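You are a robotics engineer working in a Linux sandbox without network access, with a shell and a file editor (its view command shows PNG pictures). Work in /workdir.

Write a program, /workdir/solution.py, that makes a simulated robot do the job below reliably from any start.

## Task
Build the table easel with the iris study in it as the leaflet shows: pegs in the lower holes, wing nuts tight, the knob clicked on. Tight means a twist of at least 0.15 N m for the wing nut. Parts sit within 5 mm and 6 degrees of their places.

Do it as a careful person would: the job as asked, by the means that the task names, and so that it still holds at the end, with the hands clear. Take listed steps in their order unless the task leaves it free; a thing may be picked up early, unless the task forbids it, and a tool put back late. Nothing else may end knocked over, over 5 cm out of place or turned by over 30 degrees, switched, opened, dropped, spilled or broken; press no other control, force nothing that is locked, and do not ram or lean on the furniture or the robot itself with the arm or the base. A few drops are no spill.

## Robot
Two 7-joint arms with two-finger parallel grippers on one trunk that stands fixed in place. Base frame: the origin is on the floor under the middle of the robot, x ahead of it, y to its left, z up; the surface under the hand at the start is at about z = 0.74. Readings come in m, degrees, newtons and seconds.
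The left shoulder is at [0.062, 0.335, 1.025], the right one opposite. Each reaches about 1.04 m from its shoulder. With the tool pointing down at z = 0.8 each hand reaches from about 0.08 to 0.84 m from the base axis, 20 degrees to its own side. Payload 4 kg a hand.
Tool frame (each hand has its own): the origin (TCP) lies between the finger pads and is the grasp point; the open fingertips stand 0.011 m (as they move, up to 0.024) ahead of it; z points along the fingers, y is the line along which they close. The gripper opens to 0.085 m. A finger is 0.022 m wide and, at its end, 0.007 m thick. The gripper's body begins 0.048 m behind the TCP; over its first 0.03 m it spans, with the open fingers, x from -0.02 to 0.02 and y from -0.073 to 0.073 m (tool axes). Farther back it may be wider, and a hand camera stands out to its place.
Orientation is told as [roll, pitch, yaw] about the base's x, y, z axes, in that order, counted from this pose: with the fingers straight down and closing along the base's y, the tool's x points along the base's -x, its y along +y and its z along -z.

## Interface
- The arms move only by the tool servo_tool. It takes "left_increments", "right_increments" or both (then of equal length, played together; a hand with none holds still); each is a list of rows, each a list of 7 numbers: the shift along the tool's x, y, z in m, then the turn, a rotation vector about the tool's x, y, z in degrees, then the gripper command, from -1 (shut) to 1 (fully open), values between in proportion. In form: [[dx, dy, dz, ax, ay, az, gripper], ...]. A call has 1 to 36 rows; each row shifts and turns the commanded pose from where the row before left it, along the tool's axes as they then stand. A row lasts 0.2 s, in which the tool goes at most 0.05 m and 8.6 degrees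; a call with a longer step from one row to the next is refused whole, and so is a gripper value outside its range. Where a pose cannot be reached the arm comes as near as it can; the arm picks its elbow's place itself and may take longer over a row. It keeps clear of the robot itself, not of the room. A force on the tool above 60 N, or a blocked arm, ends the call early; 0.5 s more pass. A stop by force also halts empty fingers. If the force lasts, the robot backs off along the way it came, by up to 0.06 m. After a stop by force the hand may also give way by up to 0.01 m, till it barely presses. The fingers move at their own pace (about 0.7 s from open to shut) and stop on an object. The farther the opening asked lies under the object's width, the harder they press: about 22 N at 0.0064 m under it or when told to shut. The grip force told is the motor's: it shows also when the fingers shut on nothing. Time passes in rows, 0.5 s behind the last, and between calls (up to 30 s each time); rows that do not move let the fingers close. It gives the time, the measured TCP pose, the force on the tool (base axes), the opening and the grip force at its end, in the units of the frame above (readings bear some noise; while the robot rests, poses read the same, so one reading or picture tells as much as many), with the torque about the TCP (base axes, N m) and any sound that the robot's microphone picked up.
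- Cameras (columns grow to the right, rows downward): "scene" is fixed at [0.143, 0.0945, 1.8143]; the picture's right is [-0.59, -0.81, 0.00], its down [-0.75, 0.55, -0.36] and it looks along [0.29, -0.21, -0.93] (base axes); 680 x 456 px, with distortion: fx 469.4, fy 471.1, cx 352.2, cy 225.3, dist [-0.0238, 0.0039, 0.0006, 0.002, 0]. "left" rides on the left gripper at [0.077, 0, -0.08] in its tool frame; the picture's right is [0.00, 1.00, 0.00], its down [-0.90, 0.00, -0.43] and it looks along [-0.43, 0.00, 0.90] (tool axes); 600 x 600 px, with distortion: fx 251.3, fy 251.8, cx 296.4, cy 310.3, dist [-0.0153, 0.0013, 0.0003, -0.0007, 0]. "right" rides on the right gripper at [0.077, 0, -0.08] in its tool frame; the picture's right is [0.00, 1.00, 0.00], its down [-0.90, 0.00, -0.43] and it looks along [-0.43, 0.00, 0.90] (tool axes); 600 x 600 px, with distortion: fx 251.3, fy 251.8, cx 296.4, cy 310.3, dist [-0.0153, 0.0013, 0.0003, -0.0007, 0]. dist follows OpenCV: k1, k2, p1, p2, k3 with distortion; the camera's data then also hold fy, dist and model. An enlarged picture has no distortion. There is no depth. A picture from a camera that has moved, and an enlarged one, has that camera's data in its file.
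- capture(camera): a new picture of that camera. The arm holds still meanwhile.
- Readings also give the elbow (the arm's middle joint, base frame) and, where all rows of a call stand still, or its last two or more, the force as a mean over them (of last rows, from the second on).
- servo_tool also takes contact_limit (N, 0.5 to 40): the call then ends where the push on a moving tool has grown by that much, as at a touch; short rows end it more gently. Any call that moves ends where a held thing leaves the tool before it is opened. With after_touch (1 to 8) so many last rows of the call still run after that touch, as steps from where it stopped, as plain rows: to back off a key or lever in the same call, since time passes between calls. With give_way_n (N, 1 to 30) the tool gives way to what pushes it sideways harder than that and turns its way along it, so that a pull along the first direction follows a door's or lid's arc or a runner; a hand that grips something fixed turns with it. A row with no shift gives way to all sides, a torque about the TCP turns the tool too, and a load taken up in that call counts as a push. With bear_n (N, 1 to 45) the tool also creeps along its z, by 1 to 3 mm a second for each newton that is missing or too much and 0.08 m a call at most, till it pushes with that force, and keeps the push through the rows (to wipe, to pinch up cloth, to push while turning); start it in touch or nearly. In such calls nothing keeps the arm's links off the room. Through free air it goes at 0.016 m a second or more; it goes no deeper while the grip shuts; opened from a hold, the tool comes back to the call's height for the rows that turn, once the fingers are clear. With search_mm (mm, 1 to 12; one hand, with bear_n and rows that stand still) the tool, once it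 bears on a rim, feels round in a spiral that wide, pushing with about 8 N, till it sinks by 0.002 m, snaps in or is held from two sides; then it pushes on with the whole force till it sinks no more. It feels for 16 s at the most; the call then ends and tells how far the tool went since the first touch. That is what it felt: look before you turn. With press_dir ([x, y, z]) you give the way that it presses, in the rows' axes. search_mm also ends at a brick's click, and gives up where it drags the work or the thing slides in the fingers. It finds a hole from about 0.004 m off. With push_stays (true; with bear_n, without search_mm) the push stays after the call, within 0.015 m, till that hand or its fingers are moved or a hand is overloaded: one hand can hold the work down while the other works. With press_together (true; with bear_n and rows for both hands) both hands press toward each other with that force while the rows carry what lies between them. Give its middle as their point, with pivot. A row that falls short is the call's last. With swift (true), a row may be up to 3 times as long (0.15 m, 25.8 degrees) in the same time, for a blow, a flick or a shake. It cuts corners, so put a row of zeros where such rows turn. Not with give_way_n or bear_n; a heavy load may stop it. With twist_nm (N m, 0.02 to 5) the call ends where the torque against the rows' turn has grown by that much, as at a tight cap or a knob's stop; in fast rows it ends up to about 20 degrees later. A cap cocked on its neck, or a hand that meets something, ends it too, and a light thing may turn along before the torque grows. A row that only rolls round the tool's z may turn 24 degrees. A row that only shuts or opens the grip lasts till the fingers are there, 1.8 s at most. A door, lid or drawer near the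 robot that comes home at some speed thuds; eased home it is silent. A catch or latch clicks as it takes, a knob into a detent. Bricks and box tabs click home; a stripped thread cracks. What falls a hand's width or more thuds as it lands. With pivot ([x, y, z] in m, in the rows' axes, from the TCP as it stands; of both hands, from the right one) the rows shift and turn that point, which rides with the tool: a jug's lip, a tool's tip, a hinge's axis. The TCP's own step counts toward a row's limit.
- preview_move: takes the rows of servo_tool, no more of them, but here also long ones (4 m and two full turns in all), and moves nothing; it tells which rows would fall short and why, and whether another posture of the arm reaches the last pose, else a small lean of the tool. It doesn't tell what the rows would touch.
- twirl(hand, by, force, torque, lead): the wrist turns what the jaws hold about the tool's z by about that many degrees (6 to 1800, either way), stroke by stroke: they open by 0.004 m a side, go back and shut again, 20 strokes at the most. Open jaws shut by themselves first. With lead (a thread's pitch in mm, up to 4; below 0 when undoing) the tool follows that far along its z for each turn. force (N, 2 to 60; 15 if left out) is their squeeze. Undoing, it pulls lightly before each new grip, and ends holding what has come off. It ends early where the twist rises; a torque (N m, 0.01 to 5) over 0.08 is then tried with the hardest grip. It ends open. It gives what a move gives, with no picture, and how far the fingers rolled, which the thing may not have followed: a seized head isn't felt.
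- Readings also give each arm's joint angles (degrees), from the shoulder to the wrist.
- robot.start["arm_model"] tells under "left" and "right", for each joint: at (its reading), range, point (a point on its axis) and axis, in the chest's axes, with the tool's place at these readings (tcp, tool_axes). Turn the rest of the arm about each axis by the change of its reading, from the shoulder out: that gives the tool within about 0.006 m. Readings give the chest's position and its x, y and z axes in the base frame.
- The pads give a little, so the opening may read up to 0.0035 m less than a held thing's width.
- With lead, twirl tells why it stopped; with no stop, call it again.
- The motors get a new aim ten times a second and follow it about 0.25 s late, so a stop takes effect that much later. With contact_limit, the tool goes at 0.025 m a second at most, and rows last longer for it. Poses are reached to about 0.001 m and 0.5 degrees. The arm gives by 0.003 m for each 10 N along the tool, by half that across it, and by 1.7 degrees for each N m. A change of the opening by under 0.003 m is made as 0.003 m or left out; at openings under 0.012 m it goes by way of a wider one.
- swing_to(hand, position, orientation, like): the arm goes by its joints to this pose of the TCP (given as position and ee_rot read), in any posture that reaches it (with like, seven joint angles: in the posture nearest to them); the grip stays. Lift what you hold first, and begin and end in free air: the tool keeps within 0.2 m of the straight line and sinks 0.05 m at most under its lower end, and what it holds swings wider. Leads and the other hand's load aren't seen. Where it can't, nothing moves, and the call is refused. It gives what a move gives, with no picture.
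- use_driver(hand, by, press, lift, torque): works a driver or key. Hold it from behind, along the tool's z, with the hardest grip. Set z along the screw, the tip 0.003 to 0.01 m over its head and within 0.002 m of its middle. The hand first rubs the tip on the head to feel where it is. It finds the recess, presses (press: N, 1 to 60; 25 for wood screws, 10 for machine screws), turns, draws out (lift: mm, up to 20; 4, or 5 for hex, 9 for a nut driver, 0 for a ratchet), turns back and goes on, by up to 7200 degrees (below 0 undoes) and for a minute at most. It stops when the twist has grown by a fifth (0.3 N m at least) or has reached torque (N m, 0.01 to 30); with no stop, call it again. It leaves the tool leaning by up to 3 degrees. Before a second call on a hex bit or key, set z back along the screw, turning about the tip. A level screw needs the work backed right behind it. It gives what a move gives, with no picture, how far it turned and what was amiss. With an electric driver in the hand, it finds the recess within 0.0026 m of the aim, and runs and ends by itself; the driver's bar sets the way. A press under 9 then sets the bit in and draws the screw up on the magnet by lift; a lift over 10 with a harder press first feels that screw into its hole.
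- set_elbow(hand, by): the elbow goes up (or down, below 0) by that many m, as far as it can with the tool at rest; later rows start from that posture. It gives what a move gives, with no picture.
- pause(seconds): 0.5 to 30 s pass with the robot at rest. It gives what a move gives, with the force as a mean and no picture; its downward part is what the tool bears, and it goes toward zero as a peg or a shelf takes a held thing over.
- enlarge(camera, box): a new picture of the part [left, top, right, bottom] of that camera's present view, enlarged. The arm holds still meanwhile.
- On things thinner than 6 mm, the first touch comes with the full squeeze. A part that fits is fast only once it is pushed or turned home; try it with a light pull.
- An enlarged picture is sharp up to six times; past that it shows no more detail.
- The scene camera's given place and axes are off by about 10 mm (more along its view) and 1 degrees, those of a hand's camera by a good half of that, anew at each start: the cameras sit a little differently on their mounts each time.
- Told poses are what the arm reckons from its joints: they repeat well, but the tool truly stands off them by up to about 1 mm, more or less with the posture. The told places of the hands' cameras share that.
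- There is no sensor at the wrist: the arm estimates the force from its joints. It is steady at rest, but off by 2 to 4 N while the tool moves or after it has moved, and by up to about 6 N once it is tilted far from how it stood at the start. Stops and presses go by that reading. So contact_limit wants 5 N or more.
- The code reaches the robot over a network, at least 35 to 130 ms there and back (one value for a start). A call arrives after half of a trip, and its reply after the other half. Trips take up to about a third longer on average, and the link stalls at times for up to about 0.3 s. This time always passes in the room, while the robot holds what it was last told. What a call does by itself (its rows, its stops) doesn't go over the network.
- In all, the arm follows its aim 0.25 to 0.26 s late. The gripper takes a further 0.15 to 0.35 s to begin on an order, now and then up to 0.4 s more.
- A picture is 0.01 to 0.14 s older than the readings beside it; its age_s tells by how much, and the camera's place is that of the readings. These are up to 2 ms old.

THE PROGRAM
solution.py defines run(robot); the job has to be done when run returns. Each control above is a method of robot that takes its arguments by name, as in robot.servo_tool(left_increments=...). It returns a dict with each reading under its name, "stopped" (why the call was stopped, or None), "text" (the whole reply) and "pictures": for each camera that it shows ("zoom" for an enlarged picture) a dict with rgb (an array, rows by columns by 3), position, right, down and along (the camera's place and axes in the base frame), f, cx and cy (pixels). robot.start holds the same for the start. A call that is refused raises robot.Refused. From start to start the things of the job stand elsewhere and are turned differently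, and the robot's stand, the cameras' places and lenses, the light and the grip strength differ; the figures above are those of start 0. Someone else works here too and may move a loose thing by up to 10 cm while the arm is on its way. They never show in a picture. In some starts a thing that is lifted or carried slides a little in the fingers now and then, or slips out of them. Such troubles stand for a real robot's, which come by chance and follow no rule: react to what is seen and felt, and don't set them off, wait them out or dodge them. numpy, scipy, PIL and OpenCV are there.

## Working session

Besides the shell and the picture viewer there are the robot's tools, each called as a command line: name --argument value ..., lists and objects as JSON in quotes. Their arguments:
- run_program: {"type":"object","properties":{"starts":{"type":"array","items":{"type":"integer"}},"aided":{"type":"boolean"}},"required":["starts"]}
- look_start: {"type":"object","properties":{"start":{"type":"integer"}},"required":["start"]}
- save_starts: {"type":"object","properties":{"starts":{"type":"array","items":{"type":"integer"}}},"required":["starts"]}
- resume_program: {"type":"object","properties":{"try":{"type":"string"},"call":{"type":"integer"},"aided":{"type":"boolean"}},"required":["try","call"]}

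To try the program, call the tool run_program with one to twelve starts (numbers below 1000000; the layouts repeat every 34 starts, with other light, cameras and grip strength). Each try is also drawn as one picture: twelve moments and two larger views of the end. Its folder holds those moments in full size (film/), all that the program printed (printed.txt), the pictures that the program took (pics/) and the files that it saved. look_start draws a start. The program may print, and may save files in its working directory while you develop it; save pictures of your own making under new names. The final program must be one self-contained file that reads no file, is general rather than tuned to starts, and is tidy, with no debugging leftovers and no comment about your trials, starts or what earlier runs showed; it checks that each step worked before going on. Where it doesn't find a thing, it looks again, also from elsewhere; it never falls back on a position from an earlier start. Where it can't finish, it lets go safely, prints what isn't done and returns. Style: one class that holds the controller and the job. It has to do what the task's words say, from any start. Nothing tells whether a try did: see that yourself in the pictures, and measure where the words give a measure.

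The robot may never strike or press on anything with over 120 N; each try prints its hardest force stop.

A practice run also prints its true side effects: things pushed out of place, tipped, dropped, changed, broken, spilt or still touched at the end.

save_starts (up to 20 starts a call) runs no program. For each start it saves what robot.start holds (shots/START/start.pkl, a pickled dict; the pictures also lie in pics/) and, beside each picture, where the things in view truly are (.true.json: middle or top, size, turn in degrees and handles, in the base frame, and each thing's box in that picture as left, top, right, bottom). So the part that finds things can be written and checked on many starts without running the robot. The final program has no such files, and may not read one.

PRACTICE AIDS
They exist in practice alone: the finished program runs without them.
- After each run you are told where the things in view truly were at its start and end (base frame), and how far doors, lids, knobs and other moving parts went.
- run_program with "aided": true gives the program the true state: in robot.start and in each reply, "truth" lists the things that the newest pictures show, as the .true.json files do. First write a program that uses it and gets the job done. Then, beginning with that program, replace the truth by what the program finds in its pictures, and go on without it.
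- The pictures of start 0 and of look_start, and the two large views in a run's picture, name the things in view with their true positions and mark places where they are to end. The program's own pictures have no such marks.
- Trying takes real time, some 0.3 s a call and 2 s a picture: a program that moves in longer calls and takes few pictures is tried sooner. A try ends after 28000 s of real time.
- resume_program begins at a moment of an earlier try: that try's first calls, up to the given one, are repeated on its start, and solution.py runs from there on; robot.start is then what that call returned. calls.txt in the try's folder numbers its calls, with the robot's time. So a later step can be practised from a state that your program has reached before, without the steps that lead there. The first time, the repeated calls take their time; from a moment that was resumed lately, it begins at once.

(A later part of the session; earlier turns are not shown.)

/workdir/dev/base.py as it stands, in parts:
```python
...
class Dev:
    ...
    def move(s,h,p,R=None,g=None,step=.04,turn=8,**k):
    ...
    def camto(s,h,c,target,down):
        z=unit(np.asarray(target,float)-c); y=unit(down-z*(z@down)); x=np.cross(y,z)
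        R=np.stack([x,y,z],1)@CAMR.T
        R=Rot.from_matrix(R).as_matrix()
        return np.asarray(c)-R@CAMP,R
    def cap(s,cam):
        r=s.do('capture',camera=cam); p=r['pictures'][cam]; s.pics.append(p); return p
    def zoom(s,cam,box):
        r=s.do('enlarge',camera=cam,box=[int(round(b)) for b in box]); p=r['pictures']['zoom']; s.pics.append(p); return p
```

run_program --starts '[0]'

```text
start 0: the program ran to its end; ended at 3 s after 2 calls; force stops 0; side effects: none; picture: runs/005_start0/film.png
truly, at the start (base frame, m): weighted easel sole middle [0.485, -0.125, 0.754], turned -90.0 degrees; easel foot middle [0.414, 0.034, 0.766], turned 82.0 degrees; easel upright middle [0.514, 0.099, 0.749], turned -90.0 degrees; ledge peg middle [0.286, -0.081, 0.747], turned -109.0 degrees; easel foot middle [0.636, -0.227, 0.766], turned -174.0 degrees; easel upright middle [0.473, -0.322, 0.749], turned -108.0 degrees; ledge peg middle [0.331, -0.154, 0.747], turned -92.0 degrees; picture ledge middle [0.597, -0.527, 0.748], turned -55.0 degrees; top rail middle [0.325, -0.37, 0.746], turned 79.0 degrees; easel mast middle [0.487, 0.135, 0.752], turned -178.0 degrees; iris study middle [0.635, -0.021, 0.819], turned -99.0 degrees; picture clamp middle [0.386, -0.092, 0.749], turned -3.0 degrees; brush trough middle [0.468, 0.185, 0.748], turned 178.0 degrees; wing nut middle [0.553, -0.205, 0.746], turned -150.0 degrees; wing nut middle [0.286, -0.156, 0.746], turned -89.0 degrees; mast knob middle [0.42, -0.214, 0.748], turned -109.0 degrees
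truly, at the end (base frame, m): weighted easel sole middle [0.485, -0.125, 0.754], turned -90.0 degrees; easel foot middle [0.414, 0.034, 0.766], turned 82.0 degrees; easel upright middle [0.514, 0.099, 0.749], turned -90.0 degrees; ledge peg middle [0.286, -0.081, 0.747], turned -109.0 degrees; easel foot middle [0.636, -0.227, 0.766], turned -174.0 degrees; easel upright middle [0.473, -0.322, 0.749], turned -108.0 degrees; ledge peg middle [0.331, -0.154, 0.747], turned -92.0 degrees; picture ledge middle [0.597, -0.527, 0.748], turned -55.0 degrees; top rail middle [0.325, -0.37, 0.746], turned 79.0 degrees; easel mast middle [0.487, 0.135, 0.752], turned -178.0 degrees; iris study middle [0.635, -0.021, 0.819], turned -99.0 degrees; picture clamp middle [0.386, -0.092, 0.749], turned -3.0 degrees; brush trough middle [0.468, 0.185, 0.748], turned 178.0 degrees; wing nut middle [0.553, -0.205, 0.746], turned -150.0 degrees; wing nut middle [0.286, -0.156, 0.746], turned -89.0 degrees; mast knob middle [0.42, -0.214, 0.748], turned -109.0 degrees
[ 0.55479482 -0.23796483  1.01200484] [ 1.59027734e-15 -6.28472079e+01 -9.72757855e+00]
time: 3.0
left_position: [0.4499, 0.089, 1.0515]
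left_ee_rot: [-0.1, 0.1, 0.2]
left_force: [-0.5, -0.3, -0.6]
left_wrist_torque: [0.05, -0.02, -0.01]
left_opening: 0.0852
left_gripper_force: 0.0
left_joint angles: [16.6, 22.6, -22.6, 79.0, 8.5, 80.1, 140.7]
left_elbow: [0.214, 0.2899, 1.4141]
right_position: [0.5545, -0.2378, 1.0127]
right_ee_rot: [0.0, -62.9, -9.9]
right_force: [-0.8, 2.1, -2.3]
right_wrist_torque: [-0.26, -0.23, -0.11]
right_opening: 0.0852
right_gripper_force: 0.1
right_joint angles: [-10.3, 25.4, -54.2, 134.6, 115.9, 63.8, 40.0]
right_elbow: [0.231, -0.369, 1.407]
right joints allow a turn about the tool's z of: [240.0, -140.0]
chest position: [0.0002, 0.0, 1.0248]
chest axes: [[1.0, 0.0, 0.0001], [0.0, 1.0, 0.0], [-0.0001, 0.0, 1.0]]
```

View /workdir/runs/005_start0/pics/002_right.png

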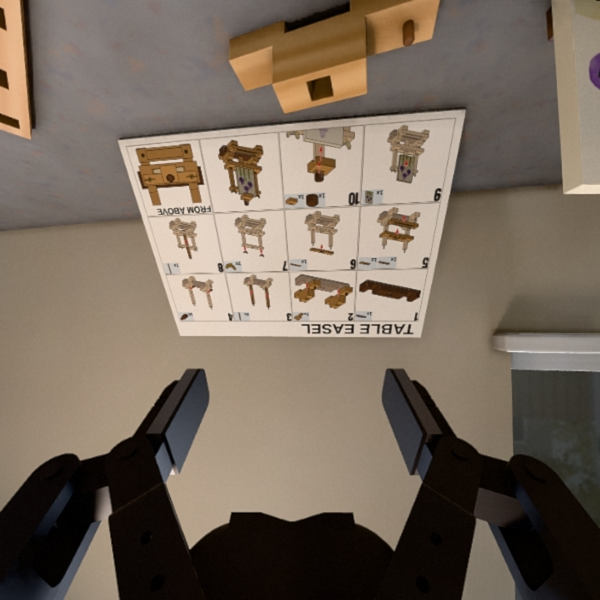

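```bash
cd /workdir; ls -R runs/005_start0; ls
```

```text
runs/005_start0:
calls.txt
film
film.png
pics
pics.pkl
printed.txt
solution.py

runs/005_start0/film:
00_0s.png
01_0s.png
02_0s.png
03_0s.png
04_0s.png
05_0s.png
06_3s.png
07_3s.png
08_3s.png
09_3s.png
10_3s.png
11_3s.png

runs/005_start0/pics:
000_left.json
000_left.png
000_right.json
000_right.png
000_scene.json
000_scene.png
002_right.json
002_right.png
dev
pics
runs
shots
solution.py
start0
```

```bash
cd /workdir; cat dev/base.py > solution.py; cat >> solution.py <<'E'
def run(robot):
    d=Dev(robot)
    h='right'
    p,R=d.camto(h,np.array([.45,-.22,.98]),[.80,-.28,.97],np.array([0,0,1.]))
    r=d.move(h,p,R)
    pic=d.cap(h)
    cs=[(391,295),(324,295),(258,294),(198,294),(398,236),(322,238),(250,240),(184,242),(405,162),(321,166),(242,171),(167,176)]
    for i,(x,y) in enumerate(cs):
        w=[38,42,50][i//4]
        z=d.zoom(h,[x-w,y-w,x+w,y+w])
        cv2.imwrite(f'panel{i+1:02d}.png',z['rgb'][::-1,::-1,::-1])
E
```

```text
(no output)
```

run_program --starts '[0]'

```text
start 0: the program ran to its end; ended at 5 s after 14 calls; force stops 0; side effects: none; picture: runs/006_start0/film.png
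truly, at the start (base frame, m): weighted easel sole middle [0.485, -0.125, 0.754], turned -90.0 degrees; easel foot middle [0.414, 0.034, 0.766], turned 82.0 degrees; easel upright middle [0.514, 0.099, 0.749], turned -90.0 degrees; ledge peg middle [0.286, -0.081, 0.747], turned -109.0 degrees; easel foot middle [0.636, -0.227, 0.766], turned -174.0 degrees; easel upright middle [0.473, -0.322, 0.749], turned -108.0 degrees; ledge peg middle [0.331, -0.154, 0.747], turned -92.0 degrees; picture ledge middle [0.597, -0.527, 0.748], turned -55.0 degrees; top rail middle [0.325, -0.37, 0.746], turned 79.0 degrees; easel mast middle [0.487, 0.135, 0.752], turned -178.0 degrees; iris study middle [0.635, -0.021, 0.819], turned -99.0 degrees; picture clamp middle [0.386, -0.092, 0.749], turned -3.0 degrees; brush trough middle [0.468, 0.185, 0.748], turned 178.0 degrees; wing nut middle [0.553, -0.205, 0.746], turned -150.0 degrees; wing nut middle [0.286, -0.156, 0.746], turned -89.0 degrees; mast knob middle [0.42, -0.214, 0.748], turned -109.0 degrees
truly, at the end (base frame, m): weighted easel sole middle [0.485, -0.125, 0.754], turned -90.0 degrees; easel foot middle [0.414, 0.034, 0.766], turned 82.0 degrees; easel upright middle [0.514, 0.099, 0.749], turned -90.0 degrees; ledge peg middle [0.286, -0.081, 0.747], turned -109.0 degrees; easel foot middle [0.636, -0.227, 0.766], turned -174.0 degrees; easel upright middle [0.473, -0.322, 0.749], turned -108.0 degrees; ledge peg middle [0.331, -0.154, 0.747], turned -92.0 degrees; picture ledge middle [0.597, -0.527, 0.748], turned -55.0 degrees; top rail middle [0.325, -0.37, 0.746], turned 79.0 degrees; easel mast middle [0.487, 0.135, 0.752], turned -178.0 degrees; iris study middle [0.635, -0.021, 0.819], turned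 -99.0 degrees; picture clamp middle [0.386, -0.092, 0.749], turned -3.0 degrees; brush trough middle [0.468, 0.185, 0.748], turned 178.0 degrees; wing nut middle [0.553, -0.205, 0.746], turned -150.0 degrees; wing nut middle [0.286, -0.156, 0.746], turned -89.0 degrees; mast knob middle [0.42, -0.214, 0.748], turned -109.0 degrees
```

```bash
cd /workdir; D=$(ls -d runs/*start0 | tail -1); python3 - <<E
import cv2,numpy as np
im=[cv2.imread(f'$D/panel{i:02d}.png') for i in range(1,13)]
print(im[0].shape)
for k in range(3):
    a=im[4*k:4*k+4]
    cv2.imwrite(f'pics/leaf{k}.png',np.vstack([np.hstack(a[:2]),np.hstack(a[2:])]))
E
```

```text
(600, 600, 3)
```

View /workdir/pics/leaf0.png

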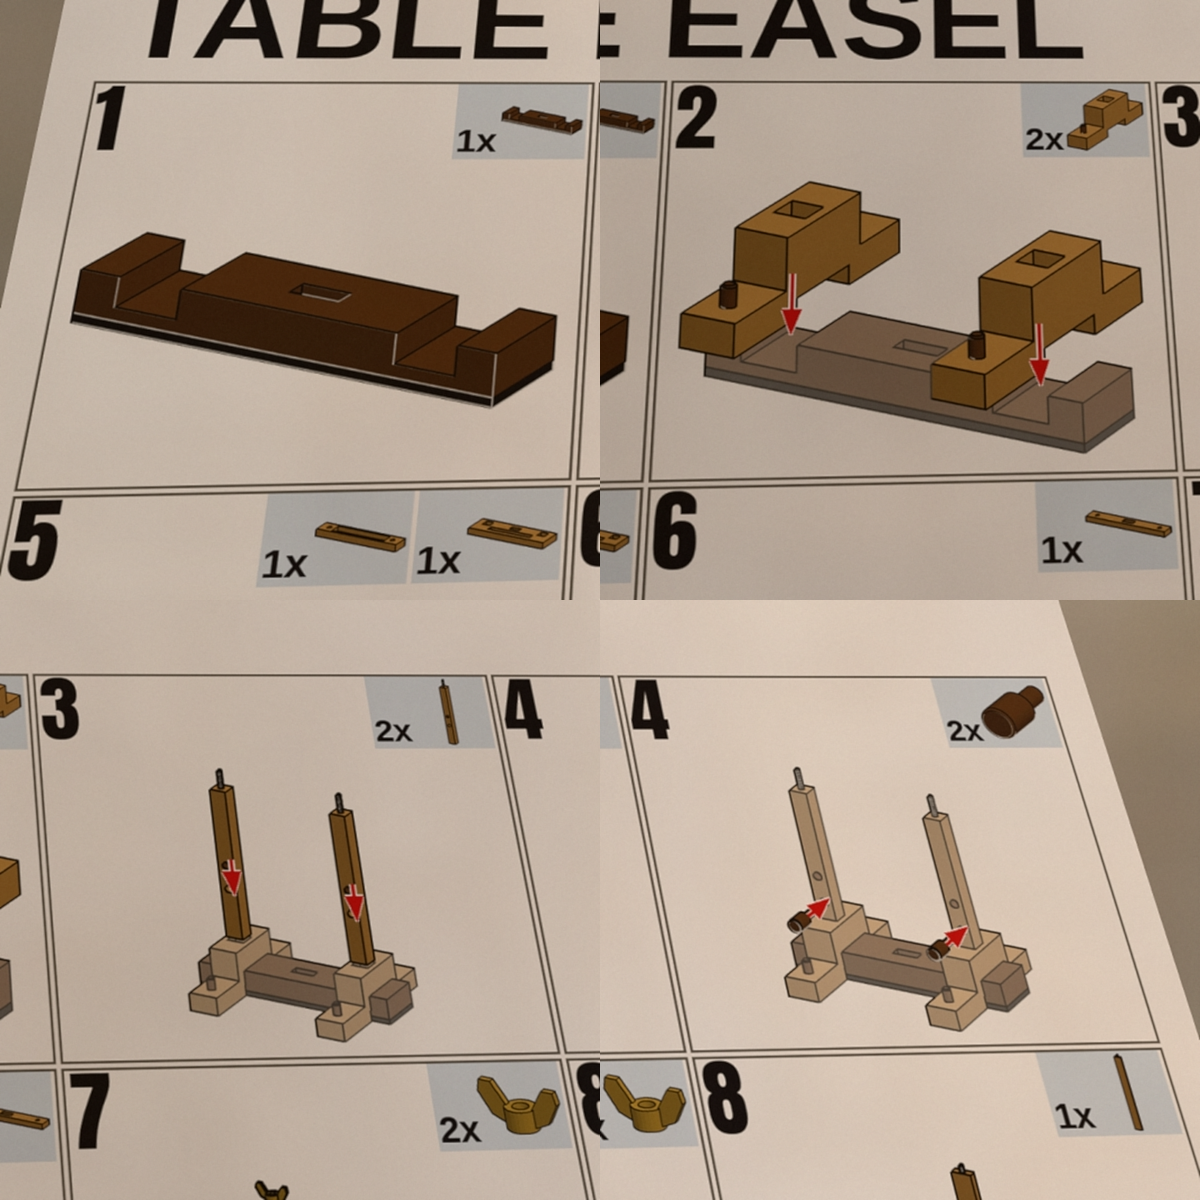

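View /workdir/pics/leaf1.png

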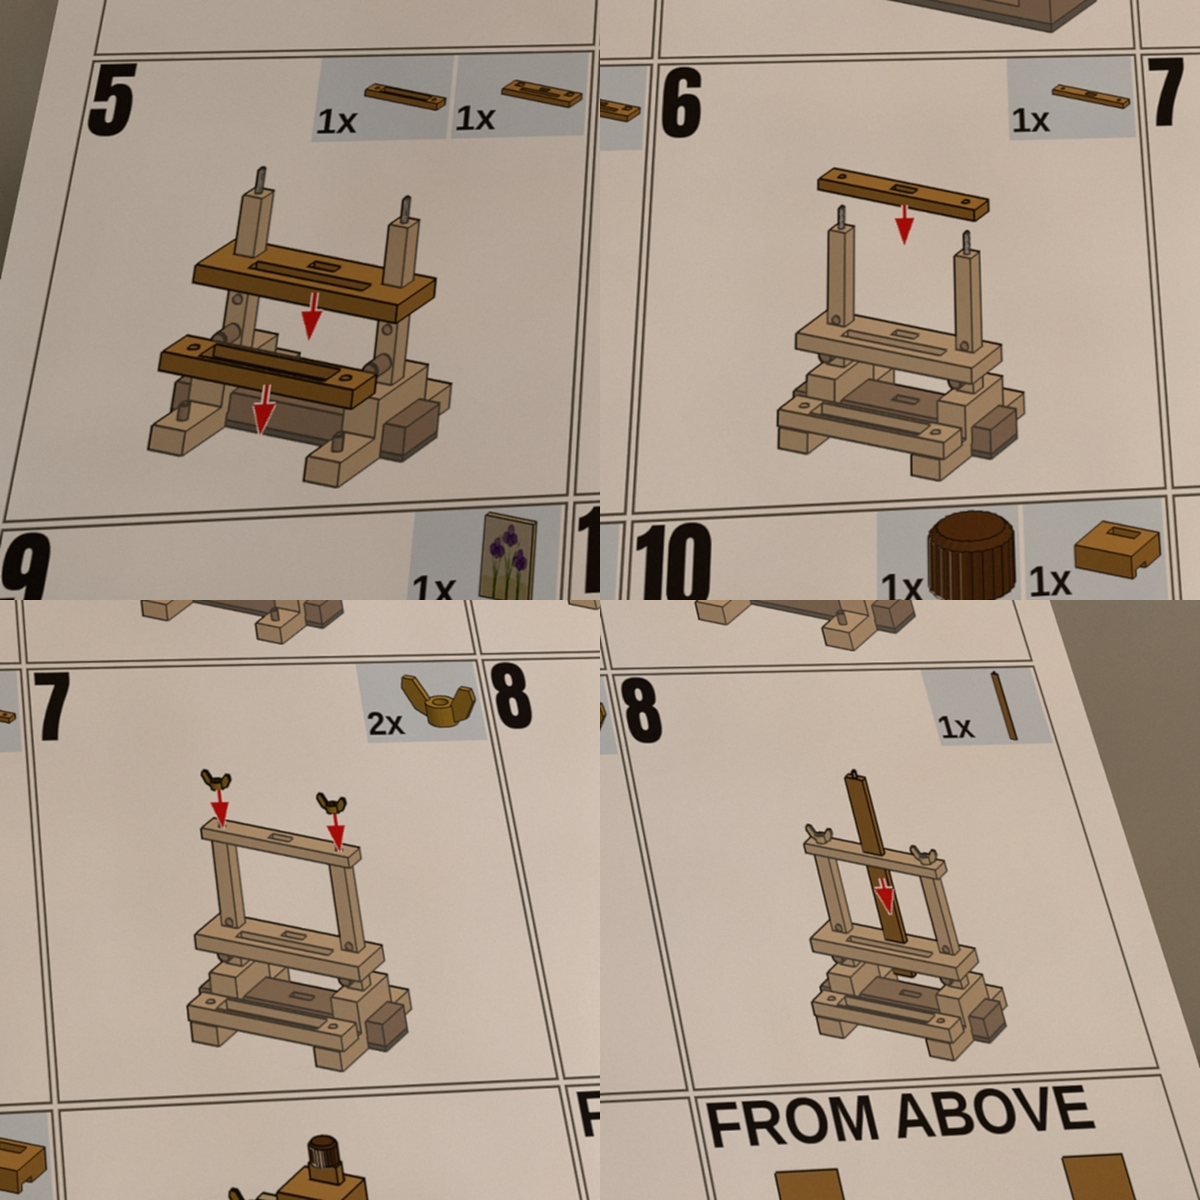

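View /workdir/pics/leaf2.png

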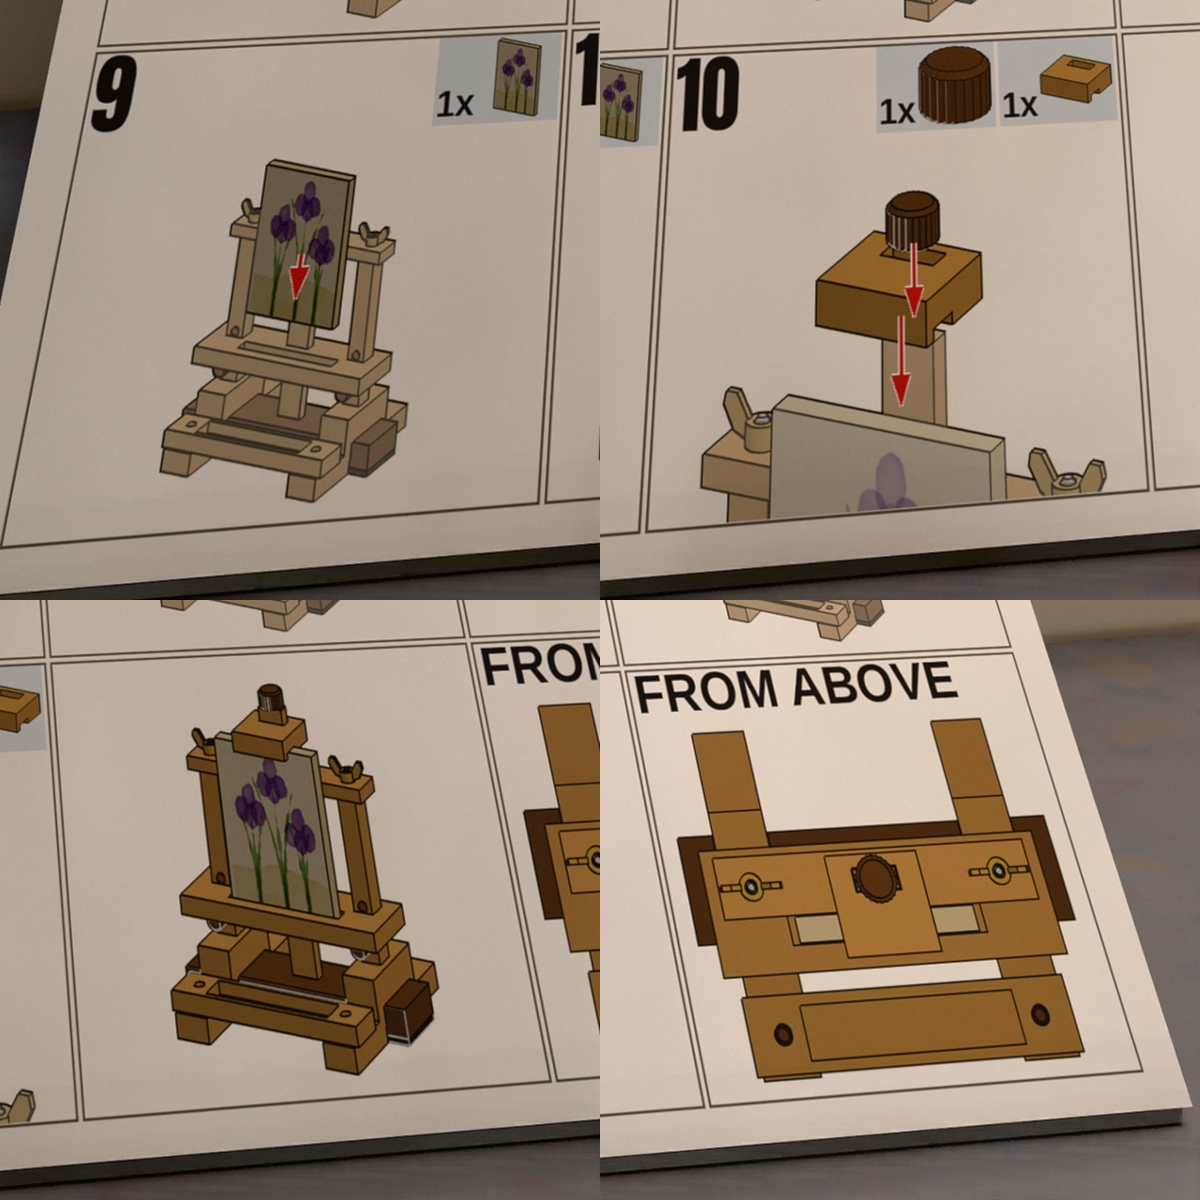

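```bash
cd /workdir; cat > dev/truth.py <<'E'
import json
def things(s):
    t={}
    for c in ('scene','left','right'):
        for k in json.load(open(f'/workdir/shots/{s}/pics/000_{c}.true.json'))['things']:
            t[(k['name'],tuple(k['centre']))]=k
    return list(t.values())
E
python3 - <<'E'
import sys; sys.path.insert(0,'dev')
from base import *
from truth import *
ims=[]
for s in range(36):
    ims.append(cv2.imread(f'shots/{s}/pics/000_scene.png'))
    cv2.putText(ims[-1],str(s),(10,40),0,1.3,(0,0,255),3)
for k in range(3):
    a=ims[12*k:12*k+12]
    cv2.imwrite(f'pics/lay{k}.png',cv2.resize(np.vstack([np.hstack(a[3*i:3*i+3]) for i in range(4)]),None,fx=.8,fy=.8,interpolation=cv2.INTER_AREA))
for s in range(36):
    t=things(s); so=[k for k in t if 'sole' in k['name']][0]; le=[k for k in t if 'ledge' in k['name'] and 'peg' not in k['name']][0];ir=[k for k in t if 'iris' in k['name']][0]
    d=pickle.load(open(f'shots/{s}/start.pkl','rb'))
    print(s,so['centre'],so['yaw'],'ledge',le['centre'],'iris',ir['centre'],ir['yaw'],d['left_position'],d['right_position'],d['chest position'], sorted(set((k['name'][:9],k['tilt'],*k['size']) for k in t))==sorted(set((k['name'][:9],k['tilt'],*k['size']) for k in things(0))))
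E
```

```text
0 [0.485, -0.125, 0.754] -90.0 ledge [0.597, -0.527, 0.748] iris [0.635, -0.021, 0.819] -99.0 [0.4501, 0.089, 1.0514] [0.4559, -0.2969, 1.0729] [0.0003, 0.0, 1.0248] True
1 [0.571, -0.091, 0.754] -50.0 ledge [0.883, -0.347, 0.748] iris [0.713, 0.032, 0.819] -54.0 [0.5197, 0.1579, 0.9989] [0.5723, -0.3917, 0.9953] [-0.0, 0.0001, 1.0247] True
2 [0.712, -0.092, 0.754] -121.0 ledge [0.94, -0.314, 0.748] iris [0.68, 0.068, 0.819] -29.0 [0.5127, 0.1795, 1.0114] [0.4769, -0.2616, 1.0877] [0.0, 0.0001, 1.0248] True
3 [0.62, 0.009, 0.754] -45.0 ledge [0.927, -0.237, 0.748] iris [0.625, 0.108, 0.819] -59.0 [0.4811, 0.2527, 1.0012] [0.52, -0.1579, 0.9852] [0.0001, 0.0, 1.0245] True
4 [0.577, -0.008, 0.754] -48.0 ledge [0.894, -0.225, 0.748] iris [0.606, 0.097, 0.819] -65.0 [0.4877, 0.2396, 1.0371] [0.4281, -0.17, 1.0644] [0.0, 0.0001, 1.0247] True
5 [0.643, -0.028, 0.754] -45.0 ledge [0.997, -0.3, 0.748] iris [0.692, 0.164, 0.819] -27.0 [0.4127, 0.202, 1.0802] [0.5088, -0.192, 1.0495] [-0.0001, 0.0, 1.0247] True
6 [0.62, -0.07, 0.754] -46.0 ledge [0.969, -0.282, 0.748] iris [0.708, 0.058, 0.819] -14.0 [0.517, 0.1681, 1.0106] [0.485, -0.2453, 0.9855] [-0.0, -0.0, 1.0248] True
7 [0.635, -0.052, 0.754] -50.0 ledge [0.925, -0.298, 0.748] iris [0.724, 0.046, 0.819] -41.0 [0.4436, 0.121, 1.0565] [0.4094, -0.2104, 1.0845] [-0.0, -0.0, 1.0247] True
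8 [0.711, 0.06, 0.754] -44.0 ledge [1.022, -0.202, 0.748] iris [0.753, 0.126, 0.819] -49.0 [0.4598, 0.2906, 1.0301] [0.4417, -0.1304, 1.0504] [-0.0, 0.0001, 1.0249] True
9 [0.709, 0.031, 0.754] -44.0 ledge [0.905, -0.206, 0.748] iris [0.752, 0.229, 0.819] -68.0 [0.5154, 0.3575, 1.0482] [0.5213, -0.1535, 1.0271] [-0.0001, -0.0, 1.0248] True
10 [0.617, -0.028, 0.754] -175.0 ledge [0.867, -0.142, 0.748] iris [0.649, 0.154, 0.819] -57.0 [0.4849, 0.2461, 1.0049] [0.5163, -0.1709, 0.9938] [-0.0001, 0.0001, 1.0249] True
11 [0.698, 0.013, 0.754] -38.0 ledge [0.952, -0.222, 0.748] iris [0.701, 0.185, 0.819] -42.0 [0.4944, 0.2256, 0.9895] [0.4442, -0.1197, 1.0411] [-0.0001, 0.0001, 1.0247] True
12 [0.697, -0.018, 0.754] 137.0 ledge [0.896, -0.285, 0.748] iris [0.666, 0.169, 0.819] -31.0 [0.4339, 0.1517, 1.0613] [0.5156, -0.1716, 1.0445] [0.0001, 0.0, 1.0248] True
13 [0.621, -0.005, 0.754] -81.0 ledge [0.834, -0.286, 0.748] iris [0.691, 0.174, 0.819] -27.0 [0.4947, 0.226, 1.0265] [0.5297, -0.1207, 1.0168] [0.0002, 0.0001, 1.0248] True
14 [0.643, -0.028, 0.754] -45.0 ledge [0.949, -0.206, 0.748] iris [0.716, 0.144, 0.819] -49.0 [0.5025, 0.2069, 1.0502] [0.5153, -0.1737, 1.0142] [0.0, -0.0001, 1.0248] True
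15 [0.584, 0.053, 0.754] -135.0 ledge [0.945, -0.147, 0.748] iris [0.637, 0.227, 0.819] -47.0 [0.5549, 0.3982, 1.0327] [0.4529, -0.0816, 1.0902] [0.0001, 0.0001, 1.0249] True
16 [0.698, 0.015, 0.754] -44.0 ledge [0.895, -0.164, 0.748] iris [0.692, 0.199, 0.819] -58.0 [0.4702, 0.2736, 1.0764] [0.4416, -0.129, 1.0695] [0.0001, -0.0, 1.0249] True
17 [0.498, -0.179, 0.754] -4.0 ledge [0.501, -0.421, 0.748] iris [0.509, -0.069, 0.819] -116.0 [0.5023, 0.2076, 1.0049] [0.4337, -0.1526, 1.0838] [-0.0, -0.0001, 1.0248] True
18 [0.54, 0.009, 0.754] 35.0 ledge [0.858, -0.172, 0.748] iris [0.644, 0.188, 0.819] -33.0 [0.4591, 0.2911, 1.0853] [0.531, -0.1159, 1.0019] [-0.0001, 0.0, 1.0249] True
19 [0.687, -0.119, 0.754] -28.0 ledge [1.0, -0.359, 0.748] iris [0.708, 0.05, 0.819] -63.0 [0.4555, 0.0621, 1.0034] [0.4943, -0.386, 1.001] [-0.0, -0.0001, 1.0249] True
20 [0.589, 0.077, 0.754] 87.0 ledge [0.854, -0.164, 0.748] iris [0.685, 0.214, 0.819] -55.0 [0.4271, 0.3368, 1.0611] [0.4443, -0.1188, 1.0626] [0.0001, 0.0, 1.0247] True
21 [0.665, -0.061, 0.754] -48.0 ledge [0.88, -0.343, 0.748] iris [0.729, 0.011, 0.819] -33.0 [0.5211, 0.1551, 0.9912] [0.4675, -0.2772, 1.0772] [0.0001, 0.0001, 1.0248] True
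22 [0.643, -0.099, 0.754] -45.0 ledge [0.809, -0.415, 0.748] iris [0.653, 0.082, 0.819] -32.0 [0.5128, 0.1809, 0.9837] [0.546, -0.3084, 0.9887] [-0.0001, 0.0, 1.0249] True
23 [0.671, -0.032, 0.754] -54.0 ledge [0.904, -0.197, 0.748] iris [0.691, 0.112, 0.819] -24.0 [0.5089, 0.1899, 0.9833] [0.5296, -0.2268, 0.9923] [0.0, 0.0, 1.0247] True
24 [0.656, -0.065, 0.754] -48.0 ledge [0.965, -0.27, 0.748] iris [0.758, 0.065, 0.819] -40.0 [0.4226, 0.1805, 1.0643] [0.4837, -0.2464, 1.0675] [0.0, 0.0001, 1.0247] True
25 [0.636, 0.031, 0.754] -40.0 ledge [0.853, -0.266, 0.748] iris [0.693, 0.097, 0.819] -25.0 [0.4097, 0.2089, 1.0843] [0.4979, -0.2174, 0.9961] [-0.0001, -0.0, 1.0247] True
26 [0.635, -0.109, 0.754] 105.0 ledge [0.942, -0.297, 0.748] iris [0.66, 0.086, 0.819] -46.0 [0.521, 0.1549, 0.9928] [0.4689, -0.2756, 1.0132] [-0.0001, -0.0003, 1.0248] True
27 [0.636, -0.12, 0.754] -44.0 ledge [0.864, -0.286, 0.748] iris [0.642, -0.009, 0.819] -51.0 [0.5218, 0.153, 0.9928] [0.5334, -0.3465, 1.0091] [0.0002, -0.0002, 1.0249] True
28 [0.677, -0.033, 0.754] 51.0 ledge [0.841, -0.277, 0.748] iris [0.698, 0.135, 0.819] -26.0 [0.4713, 0.2708, 1.0682] [0.43, -0.1631, 1.071] [0.0001, -0.0001, 1.0248] True
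29 [0.636, 0.014, 0.754] 47.0 ledge [0.959, -0.15, 0.748] iris [0.662, 0.217, 0.819] -34.0 [0.4886, 0.318, 1.0013] [0.5316, -0.1139, 0.9874] [-0.0002, 0.0002, 1.0249] True
30 [0.702, 0.084, 0.754] 118.0 ledge [0.916, -0.203, 0.748] iris [0.708, 0.271, 0.819] -74.0 [0.5377, 0.3546, 1.0228] [0.4683, -0.5737, 1.0805] [0.0, -0.0, 1.0249] True
31 [0.602, 0.052, 0.754] -48.0 ledge [0.956, -0.105, 0.748] iris [0.628, 0.13, 0.819] -43.0 [0.5663, 0.3331, 1.0023] [0.4561, -0.0634, 1.0223] [0.0001, 0.0002, 1.0247] True
32 [0.517, -0.153, 0.754] -85.0 ledge [0.363, -0.471, 0.748] iris [0.632, -0.022, 0.819] -70.0 [0.4526, 0.0819, 1.0321] [0.4771, -0.2609, 0.9972] [-0.0001, 0.0, 1.0248] True
33 [0.623, -0.035, 0.754] 105.0 ledge [0.905, -0.209, 0.748] iris [0.682, 0.081, 0.819] -54.0 [0.43, 0.1629, 1.0637] [0.4316, -0.1591, 1.0606] [-0.0, -0.0001, 1.0248] True
34 [0.485, -0.125, 0.754] -90.0 ledge [0.597, -0.527, 0.748] iris [0.635, -0.021, 0.819] -99.0 [0.5226, 0.1482, 1.0157] [0.481, -0.2526, 1.0412] [0.0002, 0.0, 1.0248] True
35 [0.571, -0.091, 0.754] -50.0 ledge [0.883, -0.347, 0.748] iris [0.713, 0.032, 0.819] -54.0 [0.5252, 0.1398, 0.9839] [0.4441, -0.3127, 1.088] [-0.0, -0.0, 1.0249] True
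```

View /workdir/pics/lay0.png

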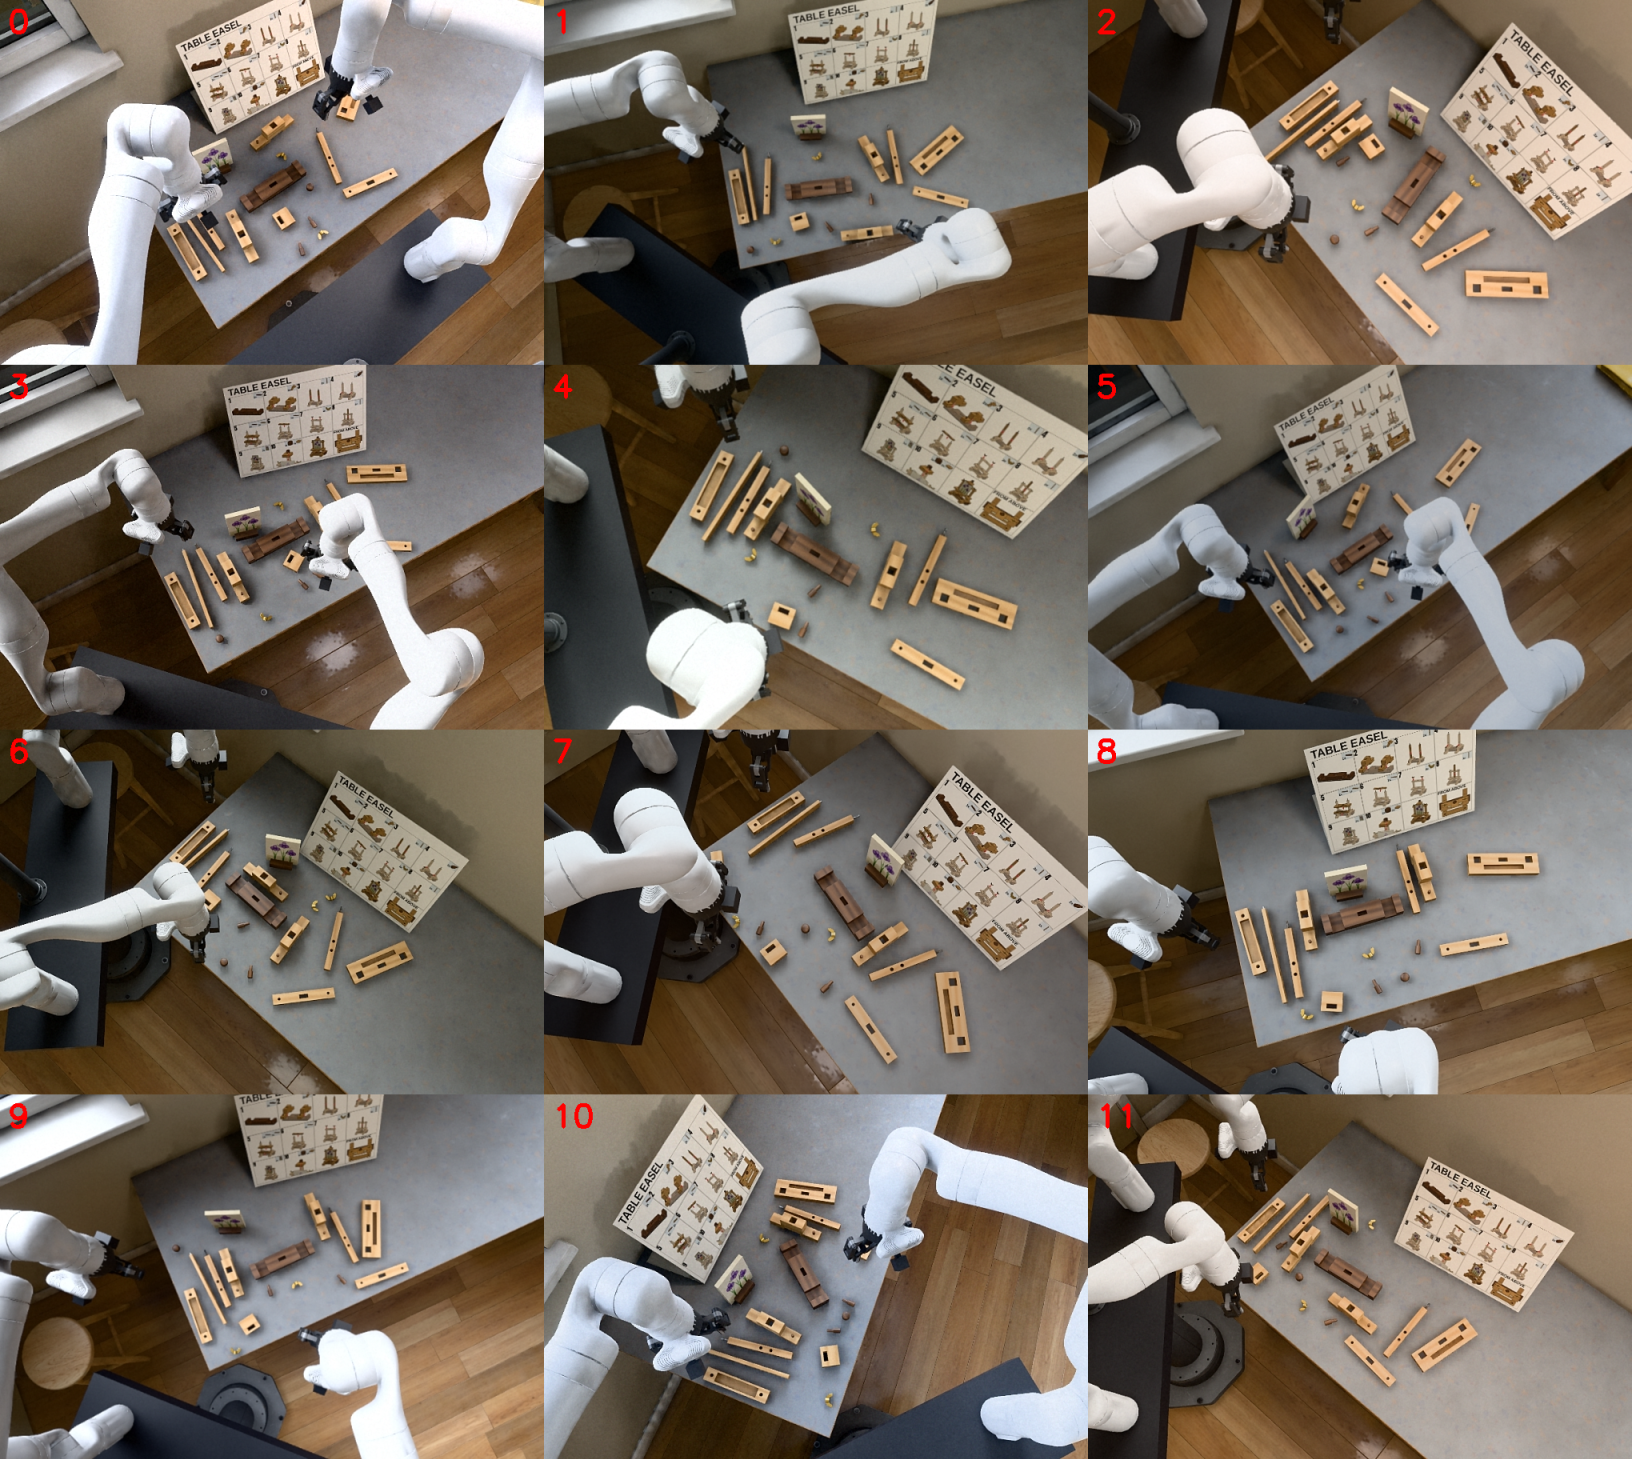

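```bash
cd /workdir; cat > dev/plotlay.py <<'E'
import sys; sys.path.insert(0,'/workdir/dev')
from base import *
from truth import *
def rect(k):
    a=np.radians(k['yaw']); s=k['size']
    if k['tilt']==0: hx,hy=s[0]/2,s[1]/2
    elif 'mast' in k['name']: hx,hy=s[2]/2,s[1]/2
    else: hx,hy=s[0]/2,s[2]/2
    u=np.array([np.cos(a),np.sin(a)]);v=np.array([-u[1],u[0]]);c=np.array(k['centre'][:2])
    return np.array([c+i*hx*u+j*hy*v for i,j in((1,1),(1,-1),(-1,-1),(-1,1))]),c,u,v
if __name__=='__main__':
    ims=[]
    S=330
    for s in range(34):
        im=np.full((330,400,3),255,np.uint8)
        f=lambda p:np.stack([180-p[...,1]*S,385-p[...,0]*S],-1).astype(np.int32)
        for x in (.2,.4,.6,.8,1.): cv2.line(im,tuple(f(np.array([x,-1]))),tuple(f(np.array([x,1]))),(220,220,220))
        for y in (-.6,-.4,-.2,0,.2,.4): cv2.line(im,tuple(f(np.array([0,y]))),tuple(f(np.array([2,y]))),(220,220,220) if y else (150,150,150))
        for k in things(s):
            r,c,u,v=rect(k)
            col={'weighted easel sole':(0,0,0),'easel foot':(0,0,255),'easel upright':(0,160,0),'ledge peg':(255,0,0),'picture ledge':(0,150,200),'top rail':(200,150,0),'easel mast':(100,100,0),'iris study':(255,0,255),'picture clamp':(0,100,100),'brush trough':(128,0,128),'wing nut':(0,200,255),'mast knob':(50,50,50)}[k['name']]
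            cv2.fillPoly(im,[f(r)],col)
        cv2.putText(im,str(s),(5,25),0,.8,(0,0,0),2); cv2.rectangle(im,(0,0),(399,329),(0,0,0))
        ims.append(im)
    ims+= [ims[0]*0+255]*6
    for k in range(2):
        a=ims[20*k:20*k+20]
        cv2.imwrite(f'/workdir/pics/top{k}.png',np.vstack([np.hstack(a[4*i:4*i+4]) for i in range(5)]))
E
python3 dev/plotlay.py
```

```text
(no output)
```

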